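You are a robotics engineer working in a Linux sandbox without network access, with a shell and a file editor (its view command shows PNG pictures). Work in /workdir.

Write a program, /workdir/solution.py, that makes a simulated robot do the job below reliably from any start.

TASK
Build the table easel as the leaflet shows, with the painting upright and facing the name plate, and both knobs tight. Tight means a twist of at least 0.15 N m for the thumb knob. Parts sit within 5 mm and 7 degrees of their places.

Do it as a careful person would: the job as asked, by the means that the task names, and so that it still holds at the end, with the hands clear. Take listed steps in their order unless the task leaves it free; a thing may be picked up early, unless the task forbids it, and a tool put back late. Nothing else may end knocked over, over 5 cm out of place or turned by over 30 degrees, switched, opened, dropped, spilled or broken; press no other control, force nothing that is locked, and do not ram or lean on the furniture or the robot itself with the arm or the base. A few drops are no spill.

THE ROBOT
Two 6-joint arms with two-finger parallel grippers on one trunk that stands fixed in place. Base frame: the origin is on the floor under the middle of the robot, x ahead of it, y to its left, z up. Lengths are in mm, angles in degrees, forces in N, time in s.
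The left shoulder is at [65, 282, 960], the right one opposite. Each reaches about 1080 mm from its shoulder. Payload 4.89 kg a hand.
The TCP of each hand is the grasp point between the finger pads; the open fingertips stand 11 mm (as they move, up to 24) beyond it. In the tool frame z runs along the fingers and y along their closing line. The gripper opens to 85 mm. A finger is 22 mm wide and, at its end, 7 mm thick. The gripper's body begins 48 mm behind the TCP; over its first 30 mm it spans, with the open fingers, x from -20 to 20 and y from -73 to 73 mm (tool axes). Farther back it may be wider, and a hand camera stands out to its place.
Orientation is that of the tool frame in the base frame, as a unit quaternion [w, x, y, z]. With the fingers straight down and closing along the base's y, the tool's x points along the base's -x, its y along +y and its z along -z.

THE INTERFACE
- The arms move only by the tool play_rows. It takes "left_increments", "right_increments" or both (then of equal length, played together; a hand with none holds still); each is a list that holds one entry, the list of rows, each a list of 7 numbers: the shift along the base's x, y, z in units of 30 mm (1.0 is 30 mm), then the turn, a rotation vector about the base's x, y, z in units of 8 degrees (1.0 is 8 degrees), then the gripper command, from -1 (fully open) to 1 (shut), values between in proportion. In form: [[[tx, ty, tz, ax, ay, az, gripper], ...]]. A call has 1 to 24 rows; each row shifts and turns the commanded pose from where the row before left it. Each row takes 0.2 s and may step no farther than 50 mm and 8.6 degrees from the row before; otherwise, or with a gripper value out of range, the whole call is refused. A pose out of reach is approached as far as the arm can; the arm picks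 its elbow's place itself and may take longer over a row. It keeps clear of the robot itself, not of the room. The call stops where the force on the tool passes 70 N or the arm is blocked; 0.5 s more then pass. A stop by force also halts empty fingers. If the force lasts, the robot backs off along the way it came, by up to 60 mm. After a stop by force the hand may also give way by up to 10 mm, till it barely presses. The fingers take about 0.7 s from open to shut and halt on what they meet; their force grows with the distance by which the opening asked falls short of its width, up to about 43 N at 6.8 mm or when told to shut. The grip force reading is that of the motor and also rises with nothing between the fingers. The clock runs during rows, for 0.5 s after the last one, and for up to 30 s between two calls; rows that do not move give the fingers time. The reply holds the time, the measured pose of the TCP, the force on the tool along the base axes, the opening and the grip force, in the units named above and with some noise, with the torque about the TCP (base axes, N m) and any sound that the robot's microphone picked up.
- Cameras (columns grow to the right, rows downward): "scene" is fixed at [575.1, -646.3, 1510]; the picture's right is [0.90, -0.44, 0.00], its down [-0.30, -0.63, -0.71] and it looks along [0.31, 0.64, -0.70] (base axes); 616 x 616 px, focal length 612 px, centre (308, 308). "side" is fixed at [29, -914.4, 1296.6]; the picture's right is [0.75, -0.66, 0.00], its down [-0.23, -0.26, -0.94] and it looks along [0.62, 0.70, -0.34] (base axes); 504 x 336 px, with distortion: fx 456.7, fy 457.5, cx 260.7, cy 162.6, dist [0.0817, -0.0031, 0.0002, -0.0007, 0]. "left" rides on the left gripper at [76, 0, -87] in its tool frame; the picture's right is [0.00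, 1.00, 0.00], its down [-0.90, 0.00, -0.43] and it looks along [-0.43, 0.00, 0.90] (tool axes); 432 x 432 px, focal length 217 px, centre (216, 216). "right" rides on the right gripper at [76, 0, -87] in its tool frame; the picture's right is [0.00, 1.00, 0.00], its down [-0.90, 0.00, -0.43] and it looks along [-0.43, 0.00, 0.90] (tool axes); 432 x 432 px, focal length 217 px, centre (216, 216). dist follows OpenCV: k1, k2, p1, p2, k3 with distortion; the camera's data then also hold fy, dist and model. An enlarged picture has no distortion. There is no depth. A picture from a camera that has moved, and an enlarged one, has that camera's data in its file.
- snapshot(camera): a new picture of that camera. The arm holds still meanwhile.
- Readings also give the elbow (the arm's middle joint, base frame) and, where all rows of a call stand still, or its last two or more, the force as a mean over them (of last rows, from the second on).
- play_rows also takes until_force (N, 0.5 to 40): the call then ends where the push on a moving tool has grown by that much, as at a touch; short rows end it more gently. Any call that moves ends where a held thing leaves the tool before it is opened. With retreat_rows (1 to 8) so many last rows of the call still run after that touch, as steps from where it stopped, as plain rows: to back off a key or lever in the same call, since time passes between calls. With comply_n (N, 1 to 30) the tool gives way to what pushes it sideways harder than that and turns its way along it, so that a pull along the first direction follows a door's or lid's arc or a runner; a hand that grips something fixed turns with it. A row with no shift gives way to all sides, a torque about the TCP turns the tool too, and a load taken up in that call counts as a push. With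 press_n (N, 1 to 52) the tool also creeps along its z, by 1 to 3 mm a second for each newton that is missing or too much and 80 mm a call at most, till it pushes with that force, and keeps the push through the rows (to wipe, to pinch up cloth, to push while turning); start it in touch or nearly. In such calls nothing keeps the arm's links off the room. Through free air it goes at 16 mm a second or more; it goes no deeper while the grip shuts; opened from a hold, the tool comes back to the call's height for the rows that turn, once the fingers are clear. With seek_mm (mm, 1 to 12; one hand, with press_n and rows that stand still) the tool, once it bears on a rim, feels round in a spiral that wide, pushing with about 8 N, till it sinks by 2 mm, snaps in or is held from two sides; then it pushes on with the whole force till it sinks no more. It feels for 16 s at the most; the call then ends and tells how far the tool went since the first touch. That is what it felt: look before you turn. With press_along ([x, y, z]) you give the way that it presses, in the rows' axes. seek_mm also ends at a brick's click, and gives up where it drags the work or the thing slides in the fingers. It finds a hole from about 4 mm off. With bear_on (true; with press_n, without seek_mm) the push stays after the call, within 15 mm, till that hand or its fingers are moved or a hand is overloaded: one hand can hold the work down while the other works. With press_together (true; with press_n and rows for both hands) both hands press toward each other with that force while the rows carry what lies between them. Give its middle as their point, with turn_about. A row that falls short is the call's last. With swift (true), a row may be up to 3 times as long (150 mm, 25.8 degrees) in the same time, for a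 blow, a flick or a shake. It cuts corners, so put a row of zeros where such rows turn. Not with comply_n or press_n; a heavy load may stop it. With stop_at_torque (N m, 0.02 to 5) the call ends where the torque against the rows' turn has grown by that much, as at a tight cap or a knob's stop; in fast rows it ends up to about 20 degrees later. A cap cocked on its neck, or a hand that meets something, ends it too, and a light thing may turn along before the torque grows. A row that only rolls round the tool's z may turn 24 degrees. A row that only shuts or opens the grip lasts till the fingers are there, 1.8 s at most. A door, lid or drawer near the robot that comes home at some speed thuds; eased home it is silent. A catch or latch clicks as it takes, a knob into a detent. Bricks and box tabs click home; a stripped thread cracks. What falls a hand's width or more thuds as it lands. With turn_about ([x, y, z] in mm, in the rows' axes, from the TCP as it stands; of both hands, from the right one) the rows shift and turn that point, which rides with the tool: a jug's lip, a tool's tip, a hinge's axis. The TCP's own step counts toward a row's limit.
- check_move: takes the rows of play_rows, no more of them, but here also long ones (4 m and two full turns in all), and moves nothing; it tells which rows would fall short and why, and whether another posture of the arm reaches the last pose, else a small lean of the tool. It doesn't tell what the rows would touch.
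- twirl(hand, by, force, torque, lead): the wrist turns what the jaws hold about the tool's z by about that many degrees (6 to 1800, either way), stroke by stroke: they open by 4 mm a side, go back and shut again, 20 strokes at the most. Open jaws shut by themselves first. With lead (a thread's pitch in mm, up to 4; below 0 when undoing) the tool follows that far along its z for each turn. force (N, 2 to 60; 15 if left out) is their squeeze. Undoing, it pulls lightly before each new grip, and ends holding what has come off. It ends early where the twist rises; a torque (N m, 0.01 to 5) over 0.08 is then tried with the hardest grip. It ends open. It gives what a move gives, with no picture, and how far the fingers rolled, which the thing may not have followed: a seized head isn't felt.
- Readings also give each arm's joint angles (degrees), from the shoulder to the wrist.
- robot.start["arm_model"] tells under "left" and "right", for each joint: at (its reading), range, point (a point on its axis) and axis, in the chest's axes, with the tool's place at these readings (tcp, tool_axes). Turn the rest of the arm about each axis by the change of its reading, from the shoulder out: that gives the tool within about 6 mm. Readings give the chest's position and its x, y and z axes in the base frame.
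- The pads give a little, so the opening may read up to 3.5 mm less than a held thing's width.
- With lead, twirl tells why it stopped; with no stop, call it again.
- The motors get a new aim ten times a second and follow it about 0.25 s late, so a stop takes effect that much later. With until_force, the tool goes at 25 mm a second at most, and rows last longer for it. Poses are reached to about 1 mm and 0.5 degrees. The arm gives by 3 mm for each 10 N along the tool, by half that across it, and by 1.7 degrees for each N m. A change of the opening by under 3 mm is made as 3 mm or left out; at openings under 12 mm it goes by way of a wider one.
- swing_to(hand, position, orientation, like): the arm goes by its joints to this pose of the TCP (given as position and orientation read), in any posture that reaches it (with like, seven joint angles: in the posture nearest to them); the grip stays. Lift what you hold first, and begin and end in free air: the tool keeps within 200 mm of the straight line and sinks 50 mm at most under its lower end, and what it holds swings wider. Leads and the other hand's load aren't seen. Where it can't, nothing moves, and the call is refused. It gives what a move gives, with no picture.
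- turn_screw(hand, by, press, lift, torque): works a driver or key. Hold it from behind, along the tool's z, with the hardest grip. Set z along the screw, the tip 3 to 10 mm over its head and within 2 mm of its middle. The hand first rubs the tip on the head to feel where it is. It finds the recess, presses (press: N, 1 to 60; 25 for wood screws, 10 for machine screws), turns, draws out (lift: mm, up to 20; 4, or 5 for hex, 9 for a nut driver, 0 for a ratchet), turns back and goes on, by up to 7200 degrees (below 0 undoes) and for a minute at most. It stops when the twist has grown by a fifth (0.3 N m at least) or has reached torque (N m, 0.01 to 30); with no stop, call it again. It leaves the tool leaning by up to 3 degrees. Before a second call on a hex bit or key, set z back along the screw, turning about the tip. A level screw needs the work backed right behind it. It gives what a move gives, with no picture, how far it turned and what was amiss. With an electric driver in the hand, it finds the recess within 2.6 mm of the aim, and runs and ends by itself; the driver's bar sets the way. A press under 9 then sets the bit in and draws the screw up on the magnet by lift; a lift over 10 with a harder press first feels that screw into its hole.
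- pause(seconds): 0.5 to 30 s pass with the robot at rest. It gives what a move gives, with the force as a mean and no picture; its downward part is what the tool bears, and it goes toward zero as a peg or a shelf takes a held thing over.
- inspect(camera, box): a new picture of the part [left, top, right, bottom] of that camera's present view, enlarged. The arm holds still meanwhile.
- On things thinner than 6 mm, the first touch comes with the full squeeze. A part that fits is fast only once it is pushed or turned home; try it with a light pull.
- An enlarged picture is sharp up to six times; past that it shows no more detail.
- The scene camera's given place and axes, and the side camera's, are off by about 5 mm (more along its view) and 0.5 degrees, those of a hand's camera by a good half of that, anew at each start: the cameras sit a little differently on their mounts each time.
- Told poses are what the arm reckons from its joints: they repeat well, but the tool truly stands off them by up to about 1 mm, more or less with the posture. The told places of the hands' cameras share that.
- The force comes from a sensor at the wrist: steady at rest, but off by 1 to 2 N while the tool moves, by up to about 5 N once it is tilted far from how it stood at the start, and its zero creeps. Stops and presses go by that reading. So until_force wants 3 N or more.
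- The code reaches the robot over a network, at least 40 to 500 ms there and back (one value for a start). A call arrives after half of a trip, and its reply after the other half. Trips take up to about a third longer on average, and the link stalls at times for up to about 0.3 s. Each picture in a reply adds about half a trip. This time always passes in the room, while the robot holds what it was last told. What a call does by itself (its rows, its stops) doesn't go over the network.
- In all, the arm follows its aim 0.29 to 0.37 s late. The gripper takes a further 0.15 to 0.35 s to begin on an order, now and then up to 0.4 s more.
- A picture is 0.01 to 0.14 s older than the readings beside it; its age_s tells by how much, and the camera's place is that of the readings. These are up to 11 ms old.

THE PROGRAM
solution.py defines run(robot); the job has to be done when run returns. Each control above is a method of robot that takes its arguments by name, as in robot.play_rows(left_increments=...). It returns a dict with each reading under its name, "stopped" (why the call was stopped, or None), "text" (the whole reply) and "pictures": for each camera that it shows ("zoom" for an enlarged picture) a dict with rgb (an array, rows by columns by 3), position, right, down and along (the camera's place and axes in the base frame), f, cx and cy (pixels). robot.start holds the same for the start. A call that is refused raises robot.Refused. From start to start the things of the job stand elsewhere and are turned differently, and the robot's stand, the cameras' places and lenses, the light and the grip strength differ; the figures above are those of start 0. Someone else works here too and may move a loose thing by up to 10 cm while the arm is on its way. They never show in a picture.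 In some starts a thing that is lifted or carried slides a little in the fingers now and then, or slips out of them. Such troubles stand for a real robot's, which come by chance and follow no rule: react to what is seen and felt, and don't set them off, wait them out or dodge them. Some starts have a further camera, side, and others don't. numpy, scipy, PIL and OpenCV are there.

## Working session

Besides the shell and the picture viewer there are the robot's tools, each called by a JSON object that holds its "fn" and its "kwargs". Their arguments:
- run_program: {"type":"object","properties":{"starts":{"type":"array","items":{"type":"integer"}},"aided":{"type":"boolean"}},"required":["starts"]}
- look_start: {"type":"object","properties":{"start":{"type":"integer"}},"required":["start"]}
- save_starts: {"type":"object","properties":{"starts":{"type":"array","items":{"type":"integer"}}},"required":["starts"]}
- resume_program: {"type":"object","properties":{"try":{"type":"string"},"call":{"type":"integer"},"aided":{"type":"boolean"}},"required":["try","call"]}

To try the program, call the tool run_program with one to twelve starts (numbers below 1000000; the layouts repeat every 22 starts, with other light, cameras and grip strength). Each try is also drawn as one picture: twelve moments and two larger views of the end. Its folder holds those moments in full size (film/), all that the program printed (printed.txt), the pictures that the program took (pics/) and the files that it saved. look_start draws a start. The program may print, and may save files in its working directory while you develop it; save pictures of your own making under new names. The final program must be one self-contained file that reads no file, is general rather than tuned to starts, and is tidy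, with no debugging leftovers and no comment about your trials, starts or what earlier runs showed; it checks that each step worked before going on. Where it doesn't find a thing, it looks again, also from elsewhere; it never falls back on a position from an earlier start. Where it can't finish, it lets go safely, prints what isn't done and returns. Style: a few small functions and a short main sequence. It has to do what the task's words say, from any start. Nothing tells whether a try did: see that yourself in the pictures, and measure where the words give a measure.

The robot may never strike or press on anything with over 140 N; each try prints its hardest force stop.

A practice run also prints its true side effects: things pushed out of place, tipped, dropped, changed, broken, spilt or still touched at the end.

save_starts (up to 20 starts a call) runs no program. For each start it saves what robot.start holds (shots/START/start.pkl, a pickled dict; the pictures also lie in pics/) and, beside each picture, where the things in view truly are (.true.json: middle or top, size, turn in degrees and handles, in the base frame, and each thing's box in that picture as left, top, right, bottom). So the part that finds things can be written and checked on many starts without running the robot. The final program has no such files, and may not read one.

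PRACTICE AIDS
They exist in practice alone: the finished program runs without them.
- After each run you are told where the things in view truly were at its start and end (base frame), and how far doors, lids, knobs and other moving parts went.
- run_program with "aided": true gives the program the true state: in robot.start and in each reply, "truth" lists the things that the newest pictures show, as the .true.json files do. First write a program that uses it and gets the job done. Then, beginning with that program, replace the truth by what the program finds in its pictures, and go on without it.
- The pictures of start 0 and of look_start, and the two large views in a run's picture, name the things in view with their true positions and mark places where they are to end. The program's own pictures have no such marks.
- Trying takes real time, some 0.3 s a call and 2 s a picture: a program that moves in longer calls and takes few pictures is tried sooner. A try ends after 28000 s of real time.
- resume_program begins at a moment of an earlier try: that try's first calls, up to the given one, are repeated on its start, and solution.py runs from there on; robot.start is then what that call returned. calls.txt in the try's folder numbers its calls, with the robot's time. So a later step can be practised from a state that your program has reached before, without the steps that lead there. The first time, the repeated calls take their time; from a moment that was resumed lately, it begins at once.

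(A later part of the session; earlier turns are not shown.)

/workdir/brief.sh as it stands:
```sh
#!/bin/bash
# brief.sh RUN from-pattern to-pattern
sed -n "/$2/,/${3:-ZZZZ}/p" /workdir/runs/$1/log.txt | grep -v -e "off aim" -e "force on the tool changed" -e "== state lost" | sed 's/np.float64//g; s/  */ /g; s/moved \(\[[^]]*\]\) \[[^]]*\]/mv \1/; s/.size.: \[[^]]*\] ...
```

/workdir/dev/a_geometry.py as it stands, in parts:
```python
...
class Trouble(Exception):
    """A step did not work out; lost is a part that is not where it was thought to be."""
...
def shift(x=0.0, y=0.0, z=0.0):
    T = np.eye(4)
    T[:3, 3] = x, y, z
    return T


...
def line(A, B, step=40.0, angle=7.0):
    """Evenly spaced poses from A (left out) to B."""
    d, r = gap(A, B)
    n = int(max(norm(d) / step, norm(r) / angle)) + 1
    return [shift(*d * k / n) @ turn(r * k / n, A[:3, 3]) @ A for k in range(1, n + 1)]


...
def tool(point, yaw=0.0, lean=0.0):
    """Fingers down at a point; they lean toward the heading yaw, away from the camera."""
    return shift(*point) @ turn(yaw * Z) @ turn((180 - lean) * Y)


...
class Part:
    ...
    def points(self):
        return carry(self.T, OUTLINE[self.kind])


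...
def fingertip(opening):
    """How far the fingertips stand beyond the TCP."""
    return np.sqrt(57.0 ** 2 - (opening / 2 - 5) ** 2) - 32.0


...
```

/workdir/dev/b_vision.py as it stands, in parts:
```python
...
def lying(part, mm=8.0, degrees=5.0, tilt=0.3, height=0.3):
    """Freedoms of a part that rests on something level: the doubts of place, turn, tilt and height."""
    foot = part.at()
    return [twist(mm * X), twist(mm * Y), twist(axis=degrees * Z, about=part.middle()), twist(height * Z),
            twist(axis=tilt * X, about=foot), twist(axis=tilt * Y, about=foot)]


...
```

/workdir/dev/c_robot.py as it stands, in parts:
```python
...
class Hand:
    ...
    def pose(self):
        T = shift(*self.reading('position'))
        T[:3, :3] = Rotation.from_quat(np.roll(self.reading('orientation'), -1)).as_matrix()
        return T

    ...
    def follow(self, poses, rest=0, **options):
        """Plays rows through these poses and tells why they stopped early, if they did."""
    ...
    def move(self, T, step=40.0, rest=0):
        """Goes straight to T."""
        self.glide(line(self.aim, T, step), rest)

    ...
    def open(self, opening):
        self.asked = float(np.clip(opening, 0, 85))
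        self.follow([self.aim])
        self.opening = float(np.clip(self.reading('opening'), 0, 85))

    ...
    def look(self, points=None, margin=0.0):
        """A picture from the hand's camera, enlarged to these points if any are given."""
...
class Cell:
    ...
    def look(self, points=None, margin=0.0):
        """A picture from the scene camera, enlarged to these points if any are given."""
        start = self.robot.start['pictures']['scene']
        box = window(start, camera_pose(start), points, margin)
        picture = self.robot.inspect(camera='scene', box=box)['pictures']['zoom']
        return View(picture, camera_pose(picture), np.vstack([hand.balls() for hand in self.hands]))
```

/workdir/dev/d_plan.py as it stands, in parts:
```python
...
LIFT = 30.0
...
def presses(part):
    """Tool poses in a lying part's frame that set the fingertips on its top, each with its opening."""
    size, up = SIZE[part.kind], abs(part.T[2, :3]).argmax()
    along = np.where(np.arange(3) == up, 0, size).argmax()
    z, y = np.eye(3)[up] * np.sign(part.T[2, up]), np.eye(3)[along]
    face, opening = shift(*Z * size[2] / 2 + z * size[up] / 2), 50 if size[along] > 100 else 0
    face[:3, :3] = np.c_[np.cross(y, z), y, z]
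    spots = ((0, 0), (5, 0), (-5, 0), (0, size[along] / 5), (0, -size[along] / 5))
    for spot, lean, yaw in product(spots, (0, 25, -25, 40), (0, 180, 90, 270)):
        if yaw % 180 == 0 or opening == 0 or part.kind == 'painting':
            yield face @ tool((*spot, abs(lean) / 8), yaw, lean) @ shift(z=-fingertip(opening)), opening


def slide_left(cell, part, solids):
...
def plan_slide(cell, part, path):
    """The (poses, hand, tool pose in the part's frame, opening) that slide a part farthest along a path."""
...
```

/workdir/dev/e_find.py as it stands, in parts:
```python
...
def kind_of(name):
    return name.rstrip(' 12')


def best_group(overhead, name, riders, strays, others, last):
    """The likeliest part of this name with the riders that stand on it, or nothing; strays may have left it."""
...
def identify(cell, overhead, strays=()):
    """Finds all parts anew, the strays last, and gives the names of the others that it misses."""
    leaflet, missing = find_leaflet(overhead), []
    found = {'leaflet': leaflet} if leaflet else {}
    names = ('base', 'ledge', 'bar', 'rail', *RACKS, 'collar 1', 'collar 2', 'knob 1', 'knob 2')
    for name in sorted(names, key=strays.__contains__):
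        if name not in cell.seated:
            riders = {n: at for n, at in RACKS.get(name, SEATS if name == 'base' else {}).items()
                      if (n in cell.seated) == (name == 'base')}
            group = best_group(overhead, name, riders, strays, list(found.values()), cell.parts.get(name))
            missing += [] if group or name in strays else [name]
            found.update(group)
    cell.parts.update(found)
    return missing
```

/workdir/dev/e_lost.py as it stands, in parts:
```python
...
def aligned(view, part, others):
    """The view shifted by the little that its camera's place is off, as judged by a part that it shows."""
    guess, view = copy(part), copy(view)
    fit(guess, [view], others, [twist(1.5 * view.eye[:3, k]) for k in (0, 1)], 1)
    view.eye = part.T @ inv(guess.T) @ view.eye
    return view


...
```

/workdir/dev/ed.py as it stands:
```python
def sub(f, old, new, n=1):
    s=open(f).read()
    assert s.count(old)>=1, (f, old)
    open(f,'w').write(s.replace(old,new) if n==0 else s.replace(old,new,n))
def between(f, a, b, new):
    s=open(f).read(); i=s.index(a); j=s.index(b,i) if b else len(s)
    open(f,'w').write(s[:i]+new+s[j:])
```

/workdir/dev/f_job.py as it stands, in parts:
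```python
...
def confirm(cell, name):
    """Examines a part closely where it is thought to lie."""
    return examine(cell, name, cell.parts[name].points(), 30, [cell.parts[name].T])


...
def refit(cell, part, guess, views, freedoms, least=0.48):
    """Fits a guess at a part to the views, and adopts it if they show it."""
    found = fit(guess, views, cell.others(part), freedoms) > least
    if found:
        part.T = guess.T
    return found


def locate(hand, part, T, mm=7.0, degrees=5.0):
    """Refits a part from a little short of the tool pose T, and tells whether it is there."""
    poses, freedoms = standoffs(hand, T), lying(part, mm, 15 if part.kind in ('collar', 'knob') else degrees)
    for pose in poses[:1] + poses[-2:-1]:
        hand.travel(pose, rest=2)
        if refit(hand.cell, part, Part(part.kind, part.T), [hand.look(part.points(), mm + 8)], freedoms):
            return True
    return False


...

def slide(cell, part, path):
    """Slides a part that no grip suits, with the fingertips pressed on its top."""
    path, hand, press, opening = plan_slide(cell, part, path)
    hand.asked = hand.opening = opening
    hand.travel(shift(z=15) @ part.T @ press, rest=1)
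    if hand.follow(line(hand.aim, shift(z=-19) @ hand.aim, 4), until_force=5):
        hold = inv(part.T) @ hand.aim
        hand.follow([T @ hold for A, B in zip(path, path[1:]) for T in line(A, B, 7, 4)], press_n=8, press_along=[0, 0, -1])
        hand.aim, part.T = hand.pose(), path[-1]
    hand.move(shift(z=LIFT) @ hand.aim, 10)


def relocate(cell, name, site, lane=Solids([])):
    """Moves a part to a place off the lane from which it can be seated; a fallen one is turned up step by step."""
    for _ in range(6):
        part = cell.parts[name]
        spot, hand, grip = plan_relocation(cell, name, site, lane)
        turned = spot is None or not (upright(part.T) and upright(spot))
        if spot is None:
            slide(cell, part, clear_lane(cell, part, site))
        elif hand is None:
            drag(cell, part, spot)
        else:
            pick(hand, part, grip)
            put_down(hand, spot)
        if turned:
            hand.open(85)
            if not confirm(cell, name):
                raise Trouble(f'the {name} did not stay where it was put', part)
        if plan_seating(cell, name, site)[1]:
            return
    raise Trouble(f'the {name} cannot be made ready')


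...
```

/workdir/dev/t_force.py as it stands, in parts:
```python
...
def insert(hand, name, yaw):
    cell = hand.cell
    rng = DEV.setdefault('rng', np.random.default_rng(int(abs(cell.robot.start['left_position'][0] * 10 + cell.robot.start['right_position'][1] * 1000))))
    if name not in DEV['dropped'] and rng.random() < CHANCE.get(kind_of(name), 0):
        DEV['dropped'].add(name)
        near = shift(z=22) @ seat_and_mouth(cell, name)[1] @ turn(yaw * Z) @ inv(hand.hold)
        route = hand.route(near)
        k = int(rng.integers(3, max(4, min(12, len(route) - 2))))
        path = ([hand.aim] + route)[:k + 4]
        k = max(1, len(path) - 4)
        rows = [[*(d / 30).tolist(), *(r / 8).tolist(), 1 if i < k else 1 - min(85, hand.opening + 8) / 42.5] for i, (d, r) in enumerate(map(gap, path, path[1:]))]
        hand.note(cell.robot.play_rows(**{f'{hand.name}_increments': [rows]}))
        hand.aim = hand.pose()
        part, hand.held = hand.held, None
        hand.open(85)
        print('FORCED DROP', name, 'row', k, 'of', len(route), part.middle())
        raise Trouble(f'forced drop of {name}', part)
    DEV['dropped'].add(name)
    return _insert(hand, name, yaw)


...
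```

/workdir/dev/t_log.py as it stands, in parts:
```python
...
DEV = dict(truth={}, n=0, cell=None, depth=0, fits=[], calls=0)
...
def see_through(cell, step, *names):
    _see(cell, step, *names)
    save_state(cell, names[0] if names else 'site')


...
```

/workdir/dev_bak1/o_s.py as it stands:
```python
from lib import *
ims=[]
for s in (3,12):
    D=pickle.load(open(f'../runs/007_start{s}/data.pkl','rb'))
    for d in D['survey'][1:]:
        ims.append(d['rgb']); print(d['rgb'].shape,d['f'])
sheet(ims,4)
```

{"fn": "resume_program", "kwargs": {"try": "022_start38", "call": 230, "aided": true}}

```text
start 38: the program ran to its end; ended at 587 s after 27 calls; force stops 0; side effects: none; picture: runs/024_start38/film.png
truly, at the start (base frame, mm): easel base middle [801.0, -108.0, 755.0], turned -95.0 degrees; easel post middle [844.0, 287.0, 839.0], turned -87.0 degrees; collar middle [902.0, 112.0, 750.0], turned 107.0 degrees; easel post middle [849.0, 177.0, 839.0], turned -87.0 degrees; collar middle [928.0, 203.0, 750.0], turned -9.0 degrees; easel ledge middle [948.0, -118.0, 749.0], turned 94.0 degrees; panel painting middle [844.0, -332.0, 791.0], turned -76.0 degrees; clamp bar middle [681.0, 190.0, 748.0], turned -146.0 degrees; top rail middle [670.0, -142.0, 746.0], turned -105.0 degrees; sun crest middle [847.0, 232.0, 787.0], turned -87.0 degrees; stamped name plate middle [776.0, -349.0, 765.0], turned -76.0 degrees; thumb knob middle [869.0, -549.0, 750.0], turned -107.0 degrees; thumb knob middle [926.0, -297.0, 750.0], turned -119.0 degrees; post block middle [847.0, 232.0, 753.0], turned -87.0 degrees; panel block middle [810.0, -340.0, 749.0], turned -76.0 degrees
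truly, at the end (base frame, mm): easel base middle [781.0, -20.0, 755.0], turned -66.0 degrees; easel post middle [823.0, -98.0, 839.0], turned -156.0 degrees; collar middle [823.0, -98.0, 780.0], turned -156.0 degrees; easel post middle [752.0, 64.0, 839.0], turned -66.0 degrees; collar middle [752.0, 63.0, 780.0], turned 114.0 degrees; easel ledge middle [788.0, -17.0, 799.0], turned 114.0 degrees; panel painting middle [938.0, -207.0, 755.0], turned -76.0 degrees; clamp bar middle [681.0, 190.0, 748.0], turned -146.0 degrees; top rail middle [674.0, -376.0, 746.0], turned -60.0 degrees; sun crest middle [847.0, 232.0, 787.0], turned -87.0 degrees; stamped name plate middle [776.0, -349.0, 765.0], turned -76.0 degrees; thumb knob middle [869.0, -549.0, 750.0], turned -107.0 degrees; thumb knob middle [979.0, -219.0, 750.0], turned -120.0 degrees; panel block middle [810.0, -340.0, 749.0], turned -75.0 degrees; leaflet middle [1108.0, -349.0, 873.0], turned -94.0 degrees
```

```bash
cd /workdir; cut -c1-170 runs/024_start38/log.txt | grep -v -e stop: -e "rest [02]"
```

```text
[{'name': 'panel painting', 'centre': [900.0, -277.0, 755.0], 'size': [130.0, 6.0, 90.0], 'yaw': -72.0, 'tilt': 74, 'foot_top_z': [740.0, 770.0]}]
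  find#1 [227] painting at [ 900. -217.] -> tilt 74 q 0.73 err [-0.3 -0.8  0.1] true ([900.0, -277.0, 755.0], 74, 740.0) cpu 16
    fit#2 [230] t=564 job painting q=0.97 moved [2.04 0.14 0.48] [-0.   -0.1  -0.06] err [ 1.71 -0.71  0.67] yaw -72.2/-72.0 z[740.0, 770.0]
touch 778.4 779.1298828553757 [-0.6, 1.0, 0.5] [-0.17, -0.09, -0.05]
pressed 778.0 [-2.4, -0.1, 8.3] [-0.08, -0.06, -0.04]
    fit#3 [234] t=572 job painting q=0.97 moved [ 1.06 -1.45 -0.1 ] [-0.06  0.01 -0.56] err [ 1.89 -0.55  0.55] yaw -72.7/-73.0 z[740.0, 770.0]
RESULT 50 8 70 asked 24 lag [-1.06  1.45  0.1 ] [ 0.06 -0.01  0.56]
    fit#4 [237] t=577 job painting q=0.97 moved [-0.12 -0.22 -0.06] [-0.03 -0.05  0.03] err [ 1.75 -0.74  0.52] yaw -72.7/-73.0 z[740.0, 770.0]
touch 778.5 778.9762728890496 [0.0, 0.9, 0.1] [-0.14, -0.03, -0.03]
      [240] off aim [ 1.23 -1.56  0.  ] [ 0.38  0.18 16.11] rest 1 {'press_n': 8, 'press_along': [0, 0, -1]} F [-3.7, 0.7, 7.3]
pressed 778.5 [-3.7, 0.7, 7.3] [0.17, 0.01, 0.07]
    fit#5 [241] t=583 job painting q=0.67 moved [  1.6  -14.07  -0.34] [ 0.11 -0.03 20.49] err [ 0.39 -1.45  0.21] yaw -76.2/-76.0 z[740.0, 770.0]
RESULT 50 8 0 asked -24 lag [-1.6  14.07  0.34] [ -0.11   0.03 -20.49]
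TROUBLE the right hand cannot reach there
```

```bash
cd /workdir/dev; python - <<'EOF'
from ed import *
between('f_job.py','def slide(cell, part, path):','def relocate(','''def slide(cell, part, path):
    """Slides a part that no grip suits, with the fingertips pressed on its top, as long as it is seen to follow."""
    path, hand, press, opening = plan_slide(cell, part, path)
    hand.asked = hand.opening = opening
    if not locate(hand, part, part.T @ press):
        raise Trouble(f'the {part.kind} is not where it was', part)
    hand.move(shift(z=15) @ part.T @ press, rest=1)
    hand.follow(line(hand.aim, shift(z=-19) @ hand.aim, 4), until_force=5)
    for i in range(1, len(path), 4):
        hold, leg = inv(part.T) @ hand.aim, [part.T] + path[i:i + 4]
        poses = [T @ hold for A, B in zip(leg, leg[1:]) for T in line(A, B, 7, 4)]
        stopped = hand.follow([hand.aim] * 2 + poses, rest=1, press_n=10, press_along=[0, 0, -1])
        part.T = leg[-1]
        due = part.points()
        seen = refit(cell, part, copy(part), [hand.look(due, 25)], lying(part, 12, 15, 2, 2))
        if stopped or not seen or norm(part.points() - due, axis=1).max() > 18:
            break
    hand.move(shift(z=LIFT + 10) @ hand.aim, 10, rest=2)
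    hand.aim = hand.pose()


''')
sub('f_job.py','''        if turned:
            hand.open(85)
            if not confirm(cell, name):
                raise Trouble(f'the {name} did not stay where it was put', part)
''','''        if turned and not confirm(cell, name):
            raise Trouble(f'the {name} did not stay where it was put', part)
''')
sub('f_job.py','Part(part.kind, part.T)','copy(part)',0)
sub('d_plan.py',"50 if size[along] > 100 else 0","80 if size[along] > 100 else 0")
sub('d_plan.py',"(0, size[along] / 5), (0, -size[along] / 5))","(0, size[along] / 9), (0, -size[along] / 9))")
sub('d_plan.py','''    for spot, lean, yaw in product(spots, (0, 25, -25, 40), (0, 180, 90, 270)):
        if yaw % 180 == 0 or opening == 0 or part.kind == 'painting':
            yield face @ tool((*spot, abs(lean) / 8), yaw, lean) @ shift(z=-fingertip(opening)), opening
''','''    for spot, lean, yaw in product(spots, (0, 25, -25, 40), (0, 180, 90, 270)):
        if yaw % 180 == 0 or opening == 0 or part.kind == 'painting':
            spread = opening if yaw % 180 == 0 else 0.7 * opening
            yield face @ tool((*spot, abs(lean) / 8), yaw, lean) @ shift(z=-fingertip(spread)), spread
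''')
EOF
cat > t_x.py <<'EOF'

CHANCE = {}
LAST = 'painting'
RESUME = '022_start38/state_reloc8.pkl'


def job(cell):
    for h in cell.hands:
        h.aim = h.pose()
    cell.hands[1].asked = cell.hands[1].opening = 50
    cell.parts['knob 1'].T = shift(925, -325, 740)
    see_through(cell, install, 'painting')
EOF
./build.sh t_truth.py t_log.py t_force.py t_resume.py t_x.py
```

```text
2032 ../solution.py
```

{"fn": "resume_program", "kwargs": {"try": "022_start38", "call": 230, "aided": true}}

```text
start 38: the program ran to its end; ended at 1247 s after 222 calls; force stops 0; side effects: none; picture: runs/025_start38/film.png
truly, at the start (base frame, mm): easel base middle [801.0, -108.0, 755.0], turned -95.0 degrees; easel post middle [844.0, 287.0, 839.0], turned -87.0 degrees; collar middle [902.0, 112.0, 750.0], turned 107.0 degrees; easel post middle [849.0, 177.0, 839.0], turned -87.0 degrees; collar middle [928.0, 203.0, 750.0], turned -9.0 degrees; easel ledge middle [948.0, -118.0, 749.0], turned 94.0 degrees; panel painting middle [844.0, -332.0, 791.0], turned -76.0 degrees; clamp bar middle [681.0, 190.0, 748.0], turned -146.0 degrees; top rail middle [670.0, -142.0, 746.0], turned -105.0 degrees; sun crest middle [847.0, 232.0, 787.0], turned -87.0 degrees; stamped name plate middle [776.0, -349.0, 765.0], turned -76.0 degrees; thumb knob middle [869.0, -549.0, 750.0], turned -107.0 degrees; thumb knob middle [926.0, -297.0, 750.0], turned -119.0 degrees; post block middle [847.0, 232.0, 753.0], turned -87.0 degrees; panel block middle [810.0, -340.0, 749.0], turned -76.0 degrees
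truly, at the end (base frame, mm): easel base middle [781.0, -20.0, 755.0], turned -66.0 degrees; easel post middle [823.0, -98.0, 839.0], turned -156.0 degrees; collar middle [823.0, -98.0, 780.0], turned -156.0 degrees; easel post middle [752.0, 64.0, 839.0], turned -66.0 degrees; collar middle [752.0, 63.0, 780.0], turned 114.0 degrees; easel ledge middle [788.0, -17.0, 799.0], turned 114.0 degrees; panel painting middle [900.0, -277.0, 755.0], turned -72.0 degrees; clamp bar middle [681.0, 190.0, 748.0], turned -146.0 degrees; top rail middle [674.0, -376.0, 746.0], turned -60.0 degrees; sun crest middle [847.0, 232.0, 787.0], turned -87.0 degrees; stamped name plate middle [776.0, -349.0, 765.0], turned -76.0 degrees; thumb knob middle [824.0, -575.0, 750.0], turned -101.0 degrees; thumb knob middle [942.0, -286.0, 750.0], turned -119.0 degrees; leaflet middle [1108.0, -349.0, 873.0], turned -94.0 degrees; panel block middle [810.0, -340.0, 749.0], turned -75.0 degrees
Trying again: the painting is not where it was.
Trying again: the knob is not where it was.
```

```bash
cd /workdir; ./brief.sh 025_start38 "." | grep -v "== state reloc"
```

```text
 relocate painting tilt 90 -> slide cpu 1
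 slide painting right 45 steps [ 899. -217. 743.] -> [ 591. -132. 743.] turn [ 0. -0. 162.] cpu 0
 fit#1 [218] t=522 locate painting q=0.30 mv [-6.03 0.38 0. ] err [ -6.98 61.57 -11.94] yaw -72.1/-72.0 z[740.0, 770.0]
 fit#2 [220] t=524 locate painting q=0.29 mv [-0.6 -3.14 -0.04] err [ -1.6 58.2 -12.12] yaw -71.9/-72.0 z[740.0, 770.0]
Trying again: the painting is not where it was.
 TILTED {'name': 'panel painting', 'centre': [900.0, -277.0, 755.0], 'yaw': -72.0, 'tilt': 74, 'foot_top_z': [740.0, 770.0]}
 stock [((175.8), 'collar 1'), ((86.1), 'painting'), ((1.6), 'bar'), ((1.3), 'post block')] 16 table [ 575. -700. 1000. 547.5]
 find#4 [261] painting at [ 899. -217.] -> tilt 74 q 0.64 err [-0.3 0. 0.5] true ([900.0, -277.0, 755.0], 74, 740.0) cpu 19
 find#5 [271] painting at [ 900. -277.] -> tilt 74 q 0.67 err [ 0.1 -1.5 0.8] true ([900.0, -277.0, 755.0], 74, 740.0) cpu 20
 relocate painting tilt 74 -> slide cpu 0
 relocate knob 1 tilt 0 -> (0, array([ 825., -575., 740.])) cpu 0
 pick knob right lean 0 w 26 cost 0.0 at [ 868.2 -548.76 740.08] 4
 fit#6 [274] t=701 locate knob q=0.97 mv [0.98 0.52 0.25] err [0.19 0.77 0.32] yaw -2.4/-107.0 z[740.0, 760.0]
 fit#7 [276] t=703 take knob q=0.83 mv [-0.02 -0.02 0.09] err [0.16 0.75 0.41] yaw -2.4/-107.0 z[740.0, 760.0]
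 fit#8 [282] t=712 check_hold knob q=0.92 mv [ 0.02 -0.01 -0.04] err [0.47 0.83 0.91] yaw 4.1/-101.0 z[770.0, 790.0]
 relocate knob 2 tilt 0 -> (0, array([ 875., -600., 740.])) cpu 0
 pick knob right lean 0 w 26 cost 0.0 at [ 868.54 -549. 740.07] 0
 fit#9 [288] t=721 locate knob q=0.10 mv [0.7 0.65 0. ] err [45.24 26.65 0.07] yaw 0.2/-101.0 z[740.0, 760.0]
 fit#10 [290] t=723 locate knob q=0.09 mv [-0.41 3.38 -0. ] err [44.13 29.38 0.07] yaw 0.8/-101.0 z[740.0, 760.0]
Trying again: the knob is not where it was.
 TILTED {'name': 'panel painting', 'centre': [900.0, -277.0, 755.0], 'yaw': -72.0, 'tilt': 74, 'foot_top_z': [740.0, 770.0]}
 stock [((175.8), 'collar 1'), ((86.3), 'painting'), ((51.6), 'knob 2'), ((1.9), 'bar')] 16 table [ 575. -700. 1000. 547.5]
 find#12 [317] painting at [ 900. -279.] -> tilt 74 q 0.73 err [0.1 0.2 1. ] true ([900.0, -277.0, 755.0], 74, 740.0) cpu 22
 find#13 [326] painting at [ 900. -277.] -> tilt 74 q 0.64 err [ 0.1 -1.8 0.8] true ([900.0, -277.0, 755.0], 74, 740.0) cpu 25
 find#14 [335] knob at [ 869. -549.] -> None true None cpu 16
 find#15 [343] knob at [ 869. -630.] -> None true None cpu 17
 find#16 [351] knob at [ 869. -349.] -> None true None cpu 17
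 find#17 [359] knob at [ 669. -549.] -> None true None cpu 19
 find#18 [367] knob at [ 970. -549.] -> None true None cpu 15
 find#19 [375] knob at [ 669. -630.] -> None true None cpu 14
 find#20 [387] knob at [ 669. -349.] -> None true None cpu 12
 find#21 [395] knob at [ 970. -630.] -> None true None cpu 10
 find#22 [403] knob at [ 970. -349.] -> None true ([942.0, -286.0, 750.0], 0, 740.0) cpu 11
 find#23 [414] knob at [ 869. -149.] -> None true ([942.0, -286.0, 750.0], 0, 740.0) cpu 12
 find#24 [424] knob at [ 669. -149.] -> None true None cpu 12
 find#25 [437] knob at [ 970. -149.] -> None true ([942.0, -286.0, 750.0], 0, 740.0) cpu 11
TROUBLE the knob 2 is lost
```

```bash
cd /workdir/dev; python - <<'EOF'
from ed import *
sub('e_find.py','''            group = best_group(overhead, name, riders, strays, list(found.values()), cell.parts.get(name))
''','''            twins = [part for n, part in cell.parts.items() if n != name and part.kind == kind_of(name) and n not in strays]
            group = best_group(overhead, name, riders, strays, [*found.values(), *twins], cell.parts.get(name))
''')
sub('t_force.py','''    if name not in DEV['dropped'] and rng.random() < CHANCE.get(kind_of(name), 0):''','''    chance = DEV.setdefault('chance', CHANCE[int(rng.integers(len(CHANCE)))] if isinstance(CHANCE, list) else CHANCE)
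    if name not in DEV['dropped'] and rng.random() < chance.get(kind_of(name), 0):''')
EOF
cat > t_x.py <<'EOF'

CHANCE = [{'ledge': 0.5, 'painting': 1, 'bar': 0.4, 'rail': 0.4, 'knob': 0.3, 'crest': 0.5, 'plate': 0.6},
          {'collar': 0.2, 'bar': 0.5, 'rail': 0.5, 'knob': 0.5, 'crest': 0.8, 'plate': 0.9}]
LAST = None
EOF
./build.sh t_truth.py t_log.py t_job.py t_force.py t_x.py; python -m pyflakes ../solution.py 2>&1 | grep -v redefinition | head; export OMP_NUM_THREADS=1; cat o_s.py | head -30
```

```text
2030 ../solution.py
python3.13: No module named pyflakes
from lib import *
import glob,sys
S=(44,23,46,25,48,30,34,35,14,16,18,19); C={}; ims=[]
class R: pass
for s in S:
    D=pickle.load(open(f'../runs/015_start{s}/data.pkl','rb'))
    r=R(); r.start=D['start']; cell=Cell(r)
    t=time.time(); V=[undump(d) for d in D['survey']]; O=Overhead(V); P=true_parts(D['truth']); out=[]
    miss=identify(cell,O); t=time.time()-t
    worst=[]
    for n,p in cell.parts.items():
        if n=='leaflet': continue
        tr=min((q for q in P.values() if q.kind==p.kind),key=lambda q:norm(q.at()-p.at()))
        per={'knob':30,'collar':90,'post':90,'base':360,'plate':360,'painting':360,'panel block':360}.get(p.kind,180)
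        worst.append((round(norm(tr.at()-p.at()),1),round(abs((heading(p.T)-heading(tr.T)+per/2)%per-per/2),1),n))
    print(s,'%.0fs'%t,miss,max(worst),sorted(worst,key=lambda w:-w[1])[:3])
```

```bash
cd /workdir/dev; sed -e 's/^S=(44,23,46,25,48,30,34,35,14,16,18,19)/S=(44,23,46)/' -e "s/miss=identify(cell,O);/miss=identify(cell,O); old={n:p.at() for n,p in cell.parts.items()}; miss=identify(cell,O,{'post 1':0,'knob 1':0}); print(max((round(norm(old[n]-p.at())),n) for n,p in cell.parts.items()));/" o_s.py > /tmp/o_s2.py; cp /tmp/o_s2.py o_s2.py; OMP_NUM_THREADS=1 python o_s2.py
```

```text
(0, 'rail')
44 22s [] (np.float64(1.5), np.float64(4.1), 'knob 2') [(np.float64(0.4), np.float64(13.3), 'knob 1'), (np.float64(1.5), np.float64(4.1), 'knob 2'), (np.float64(1.4), np.float64(1.6), 'collar 2')]
(0, 'rail')
23 23s [] (np.float64(1.7), np.float64(5.9), 'collar 2') [(np.float64(0.4), np.float64(8.4), 'knob 1'), (np.float64(1.7), np.float64(5.9), 'collar 2'), (np.float64(1.1), np.float64(2.1), 'knob 2')]
(0, 'rail')
46 22s [] (np.float64(1.3), np.float64(0.6), 'knob 1') [(np.float64(0.8), np.float64(2.5), 'knob 2'), (np.float64(0.3), np.float64(0.8), 'collar 2'), (np.float64(0.5), np.float64(0.6), 'collar 1')]
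```

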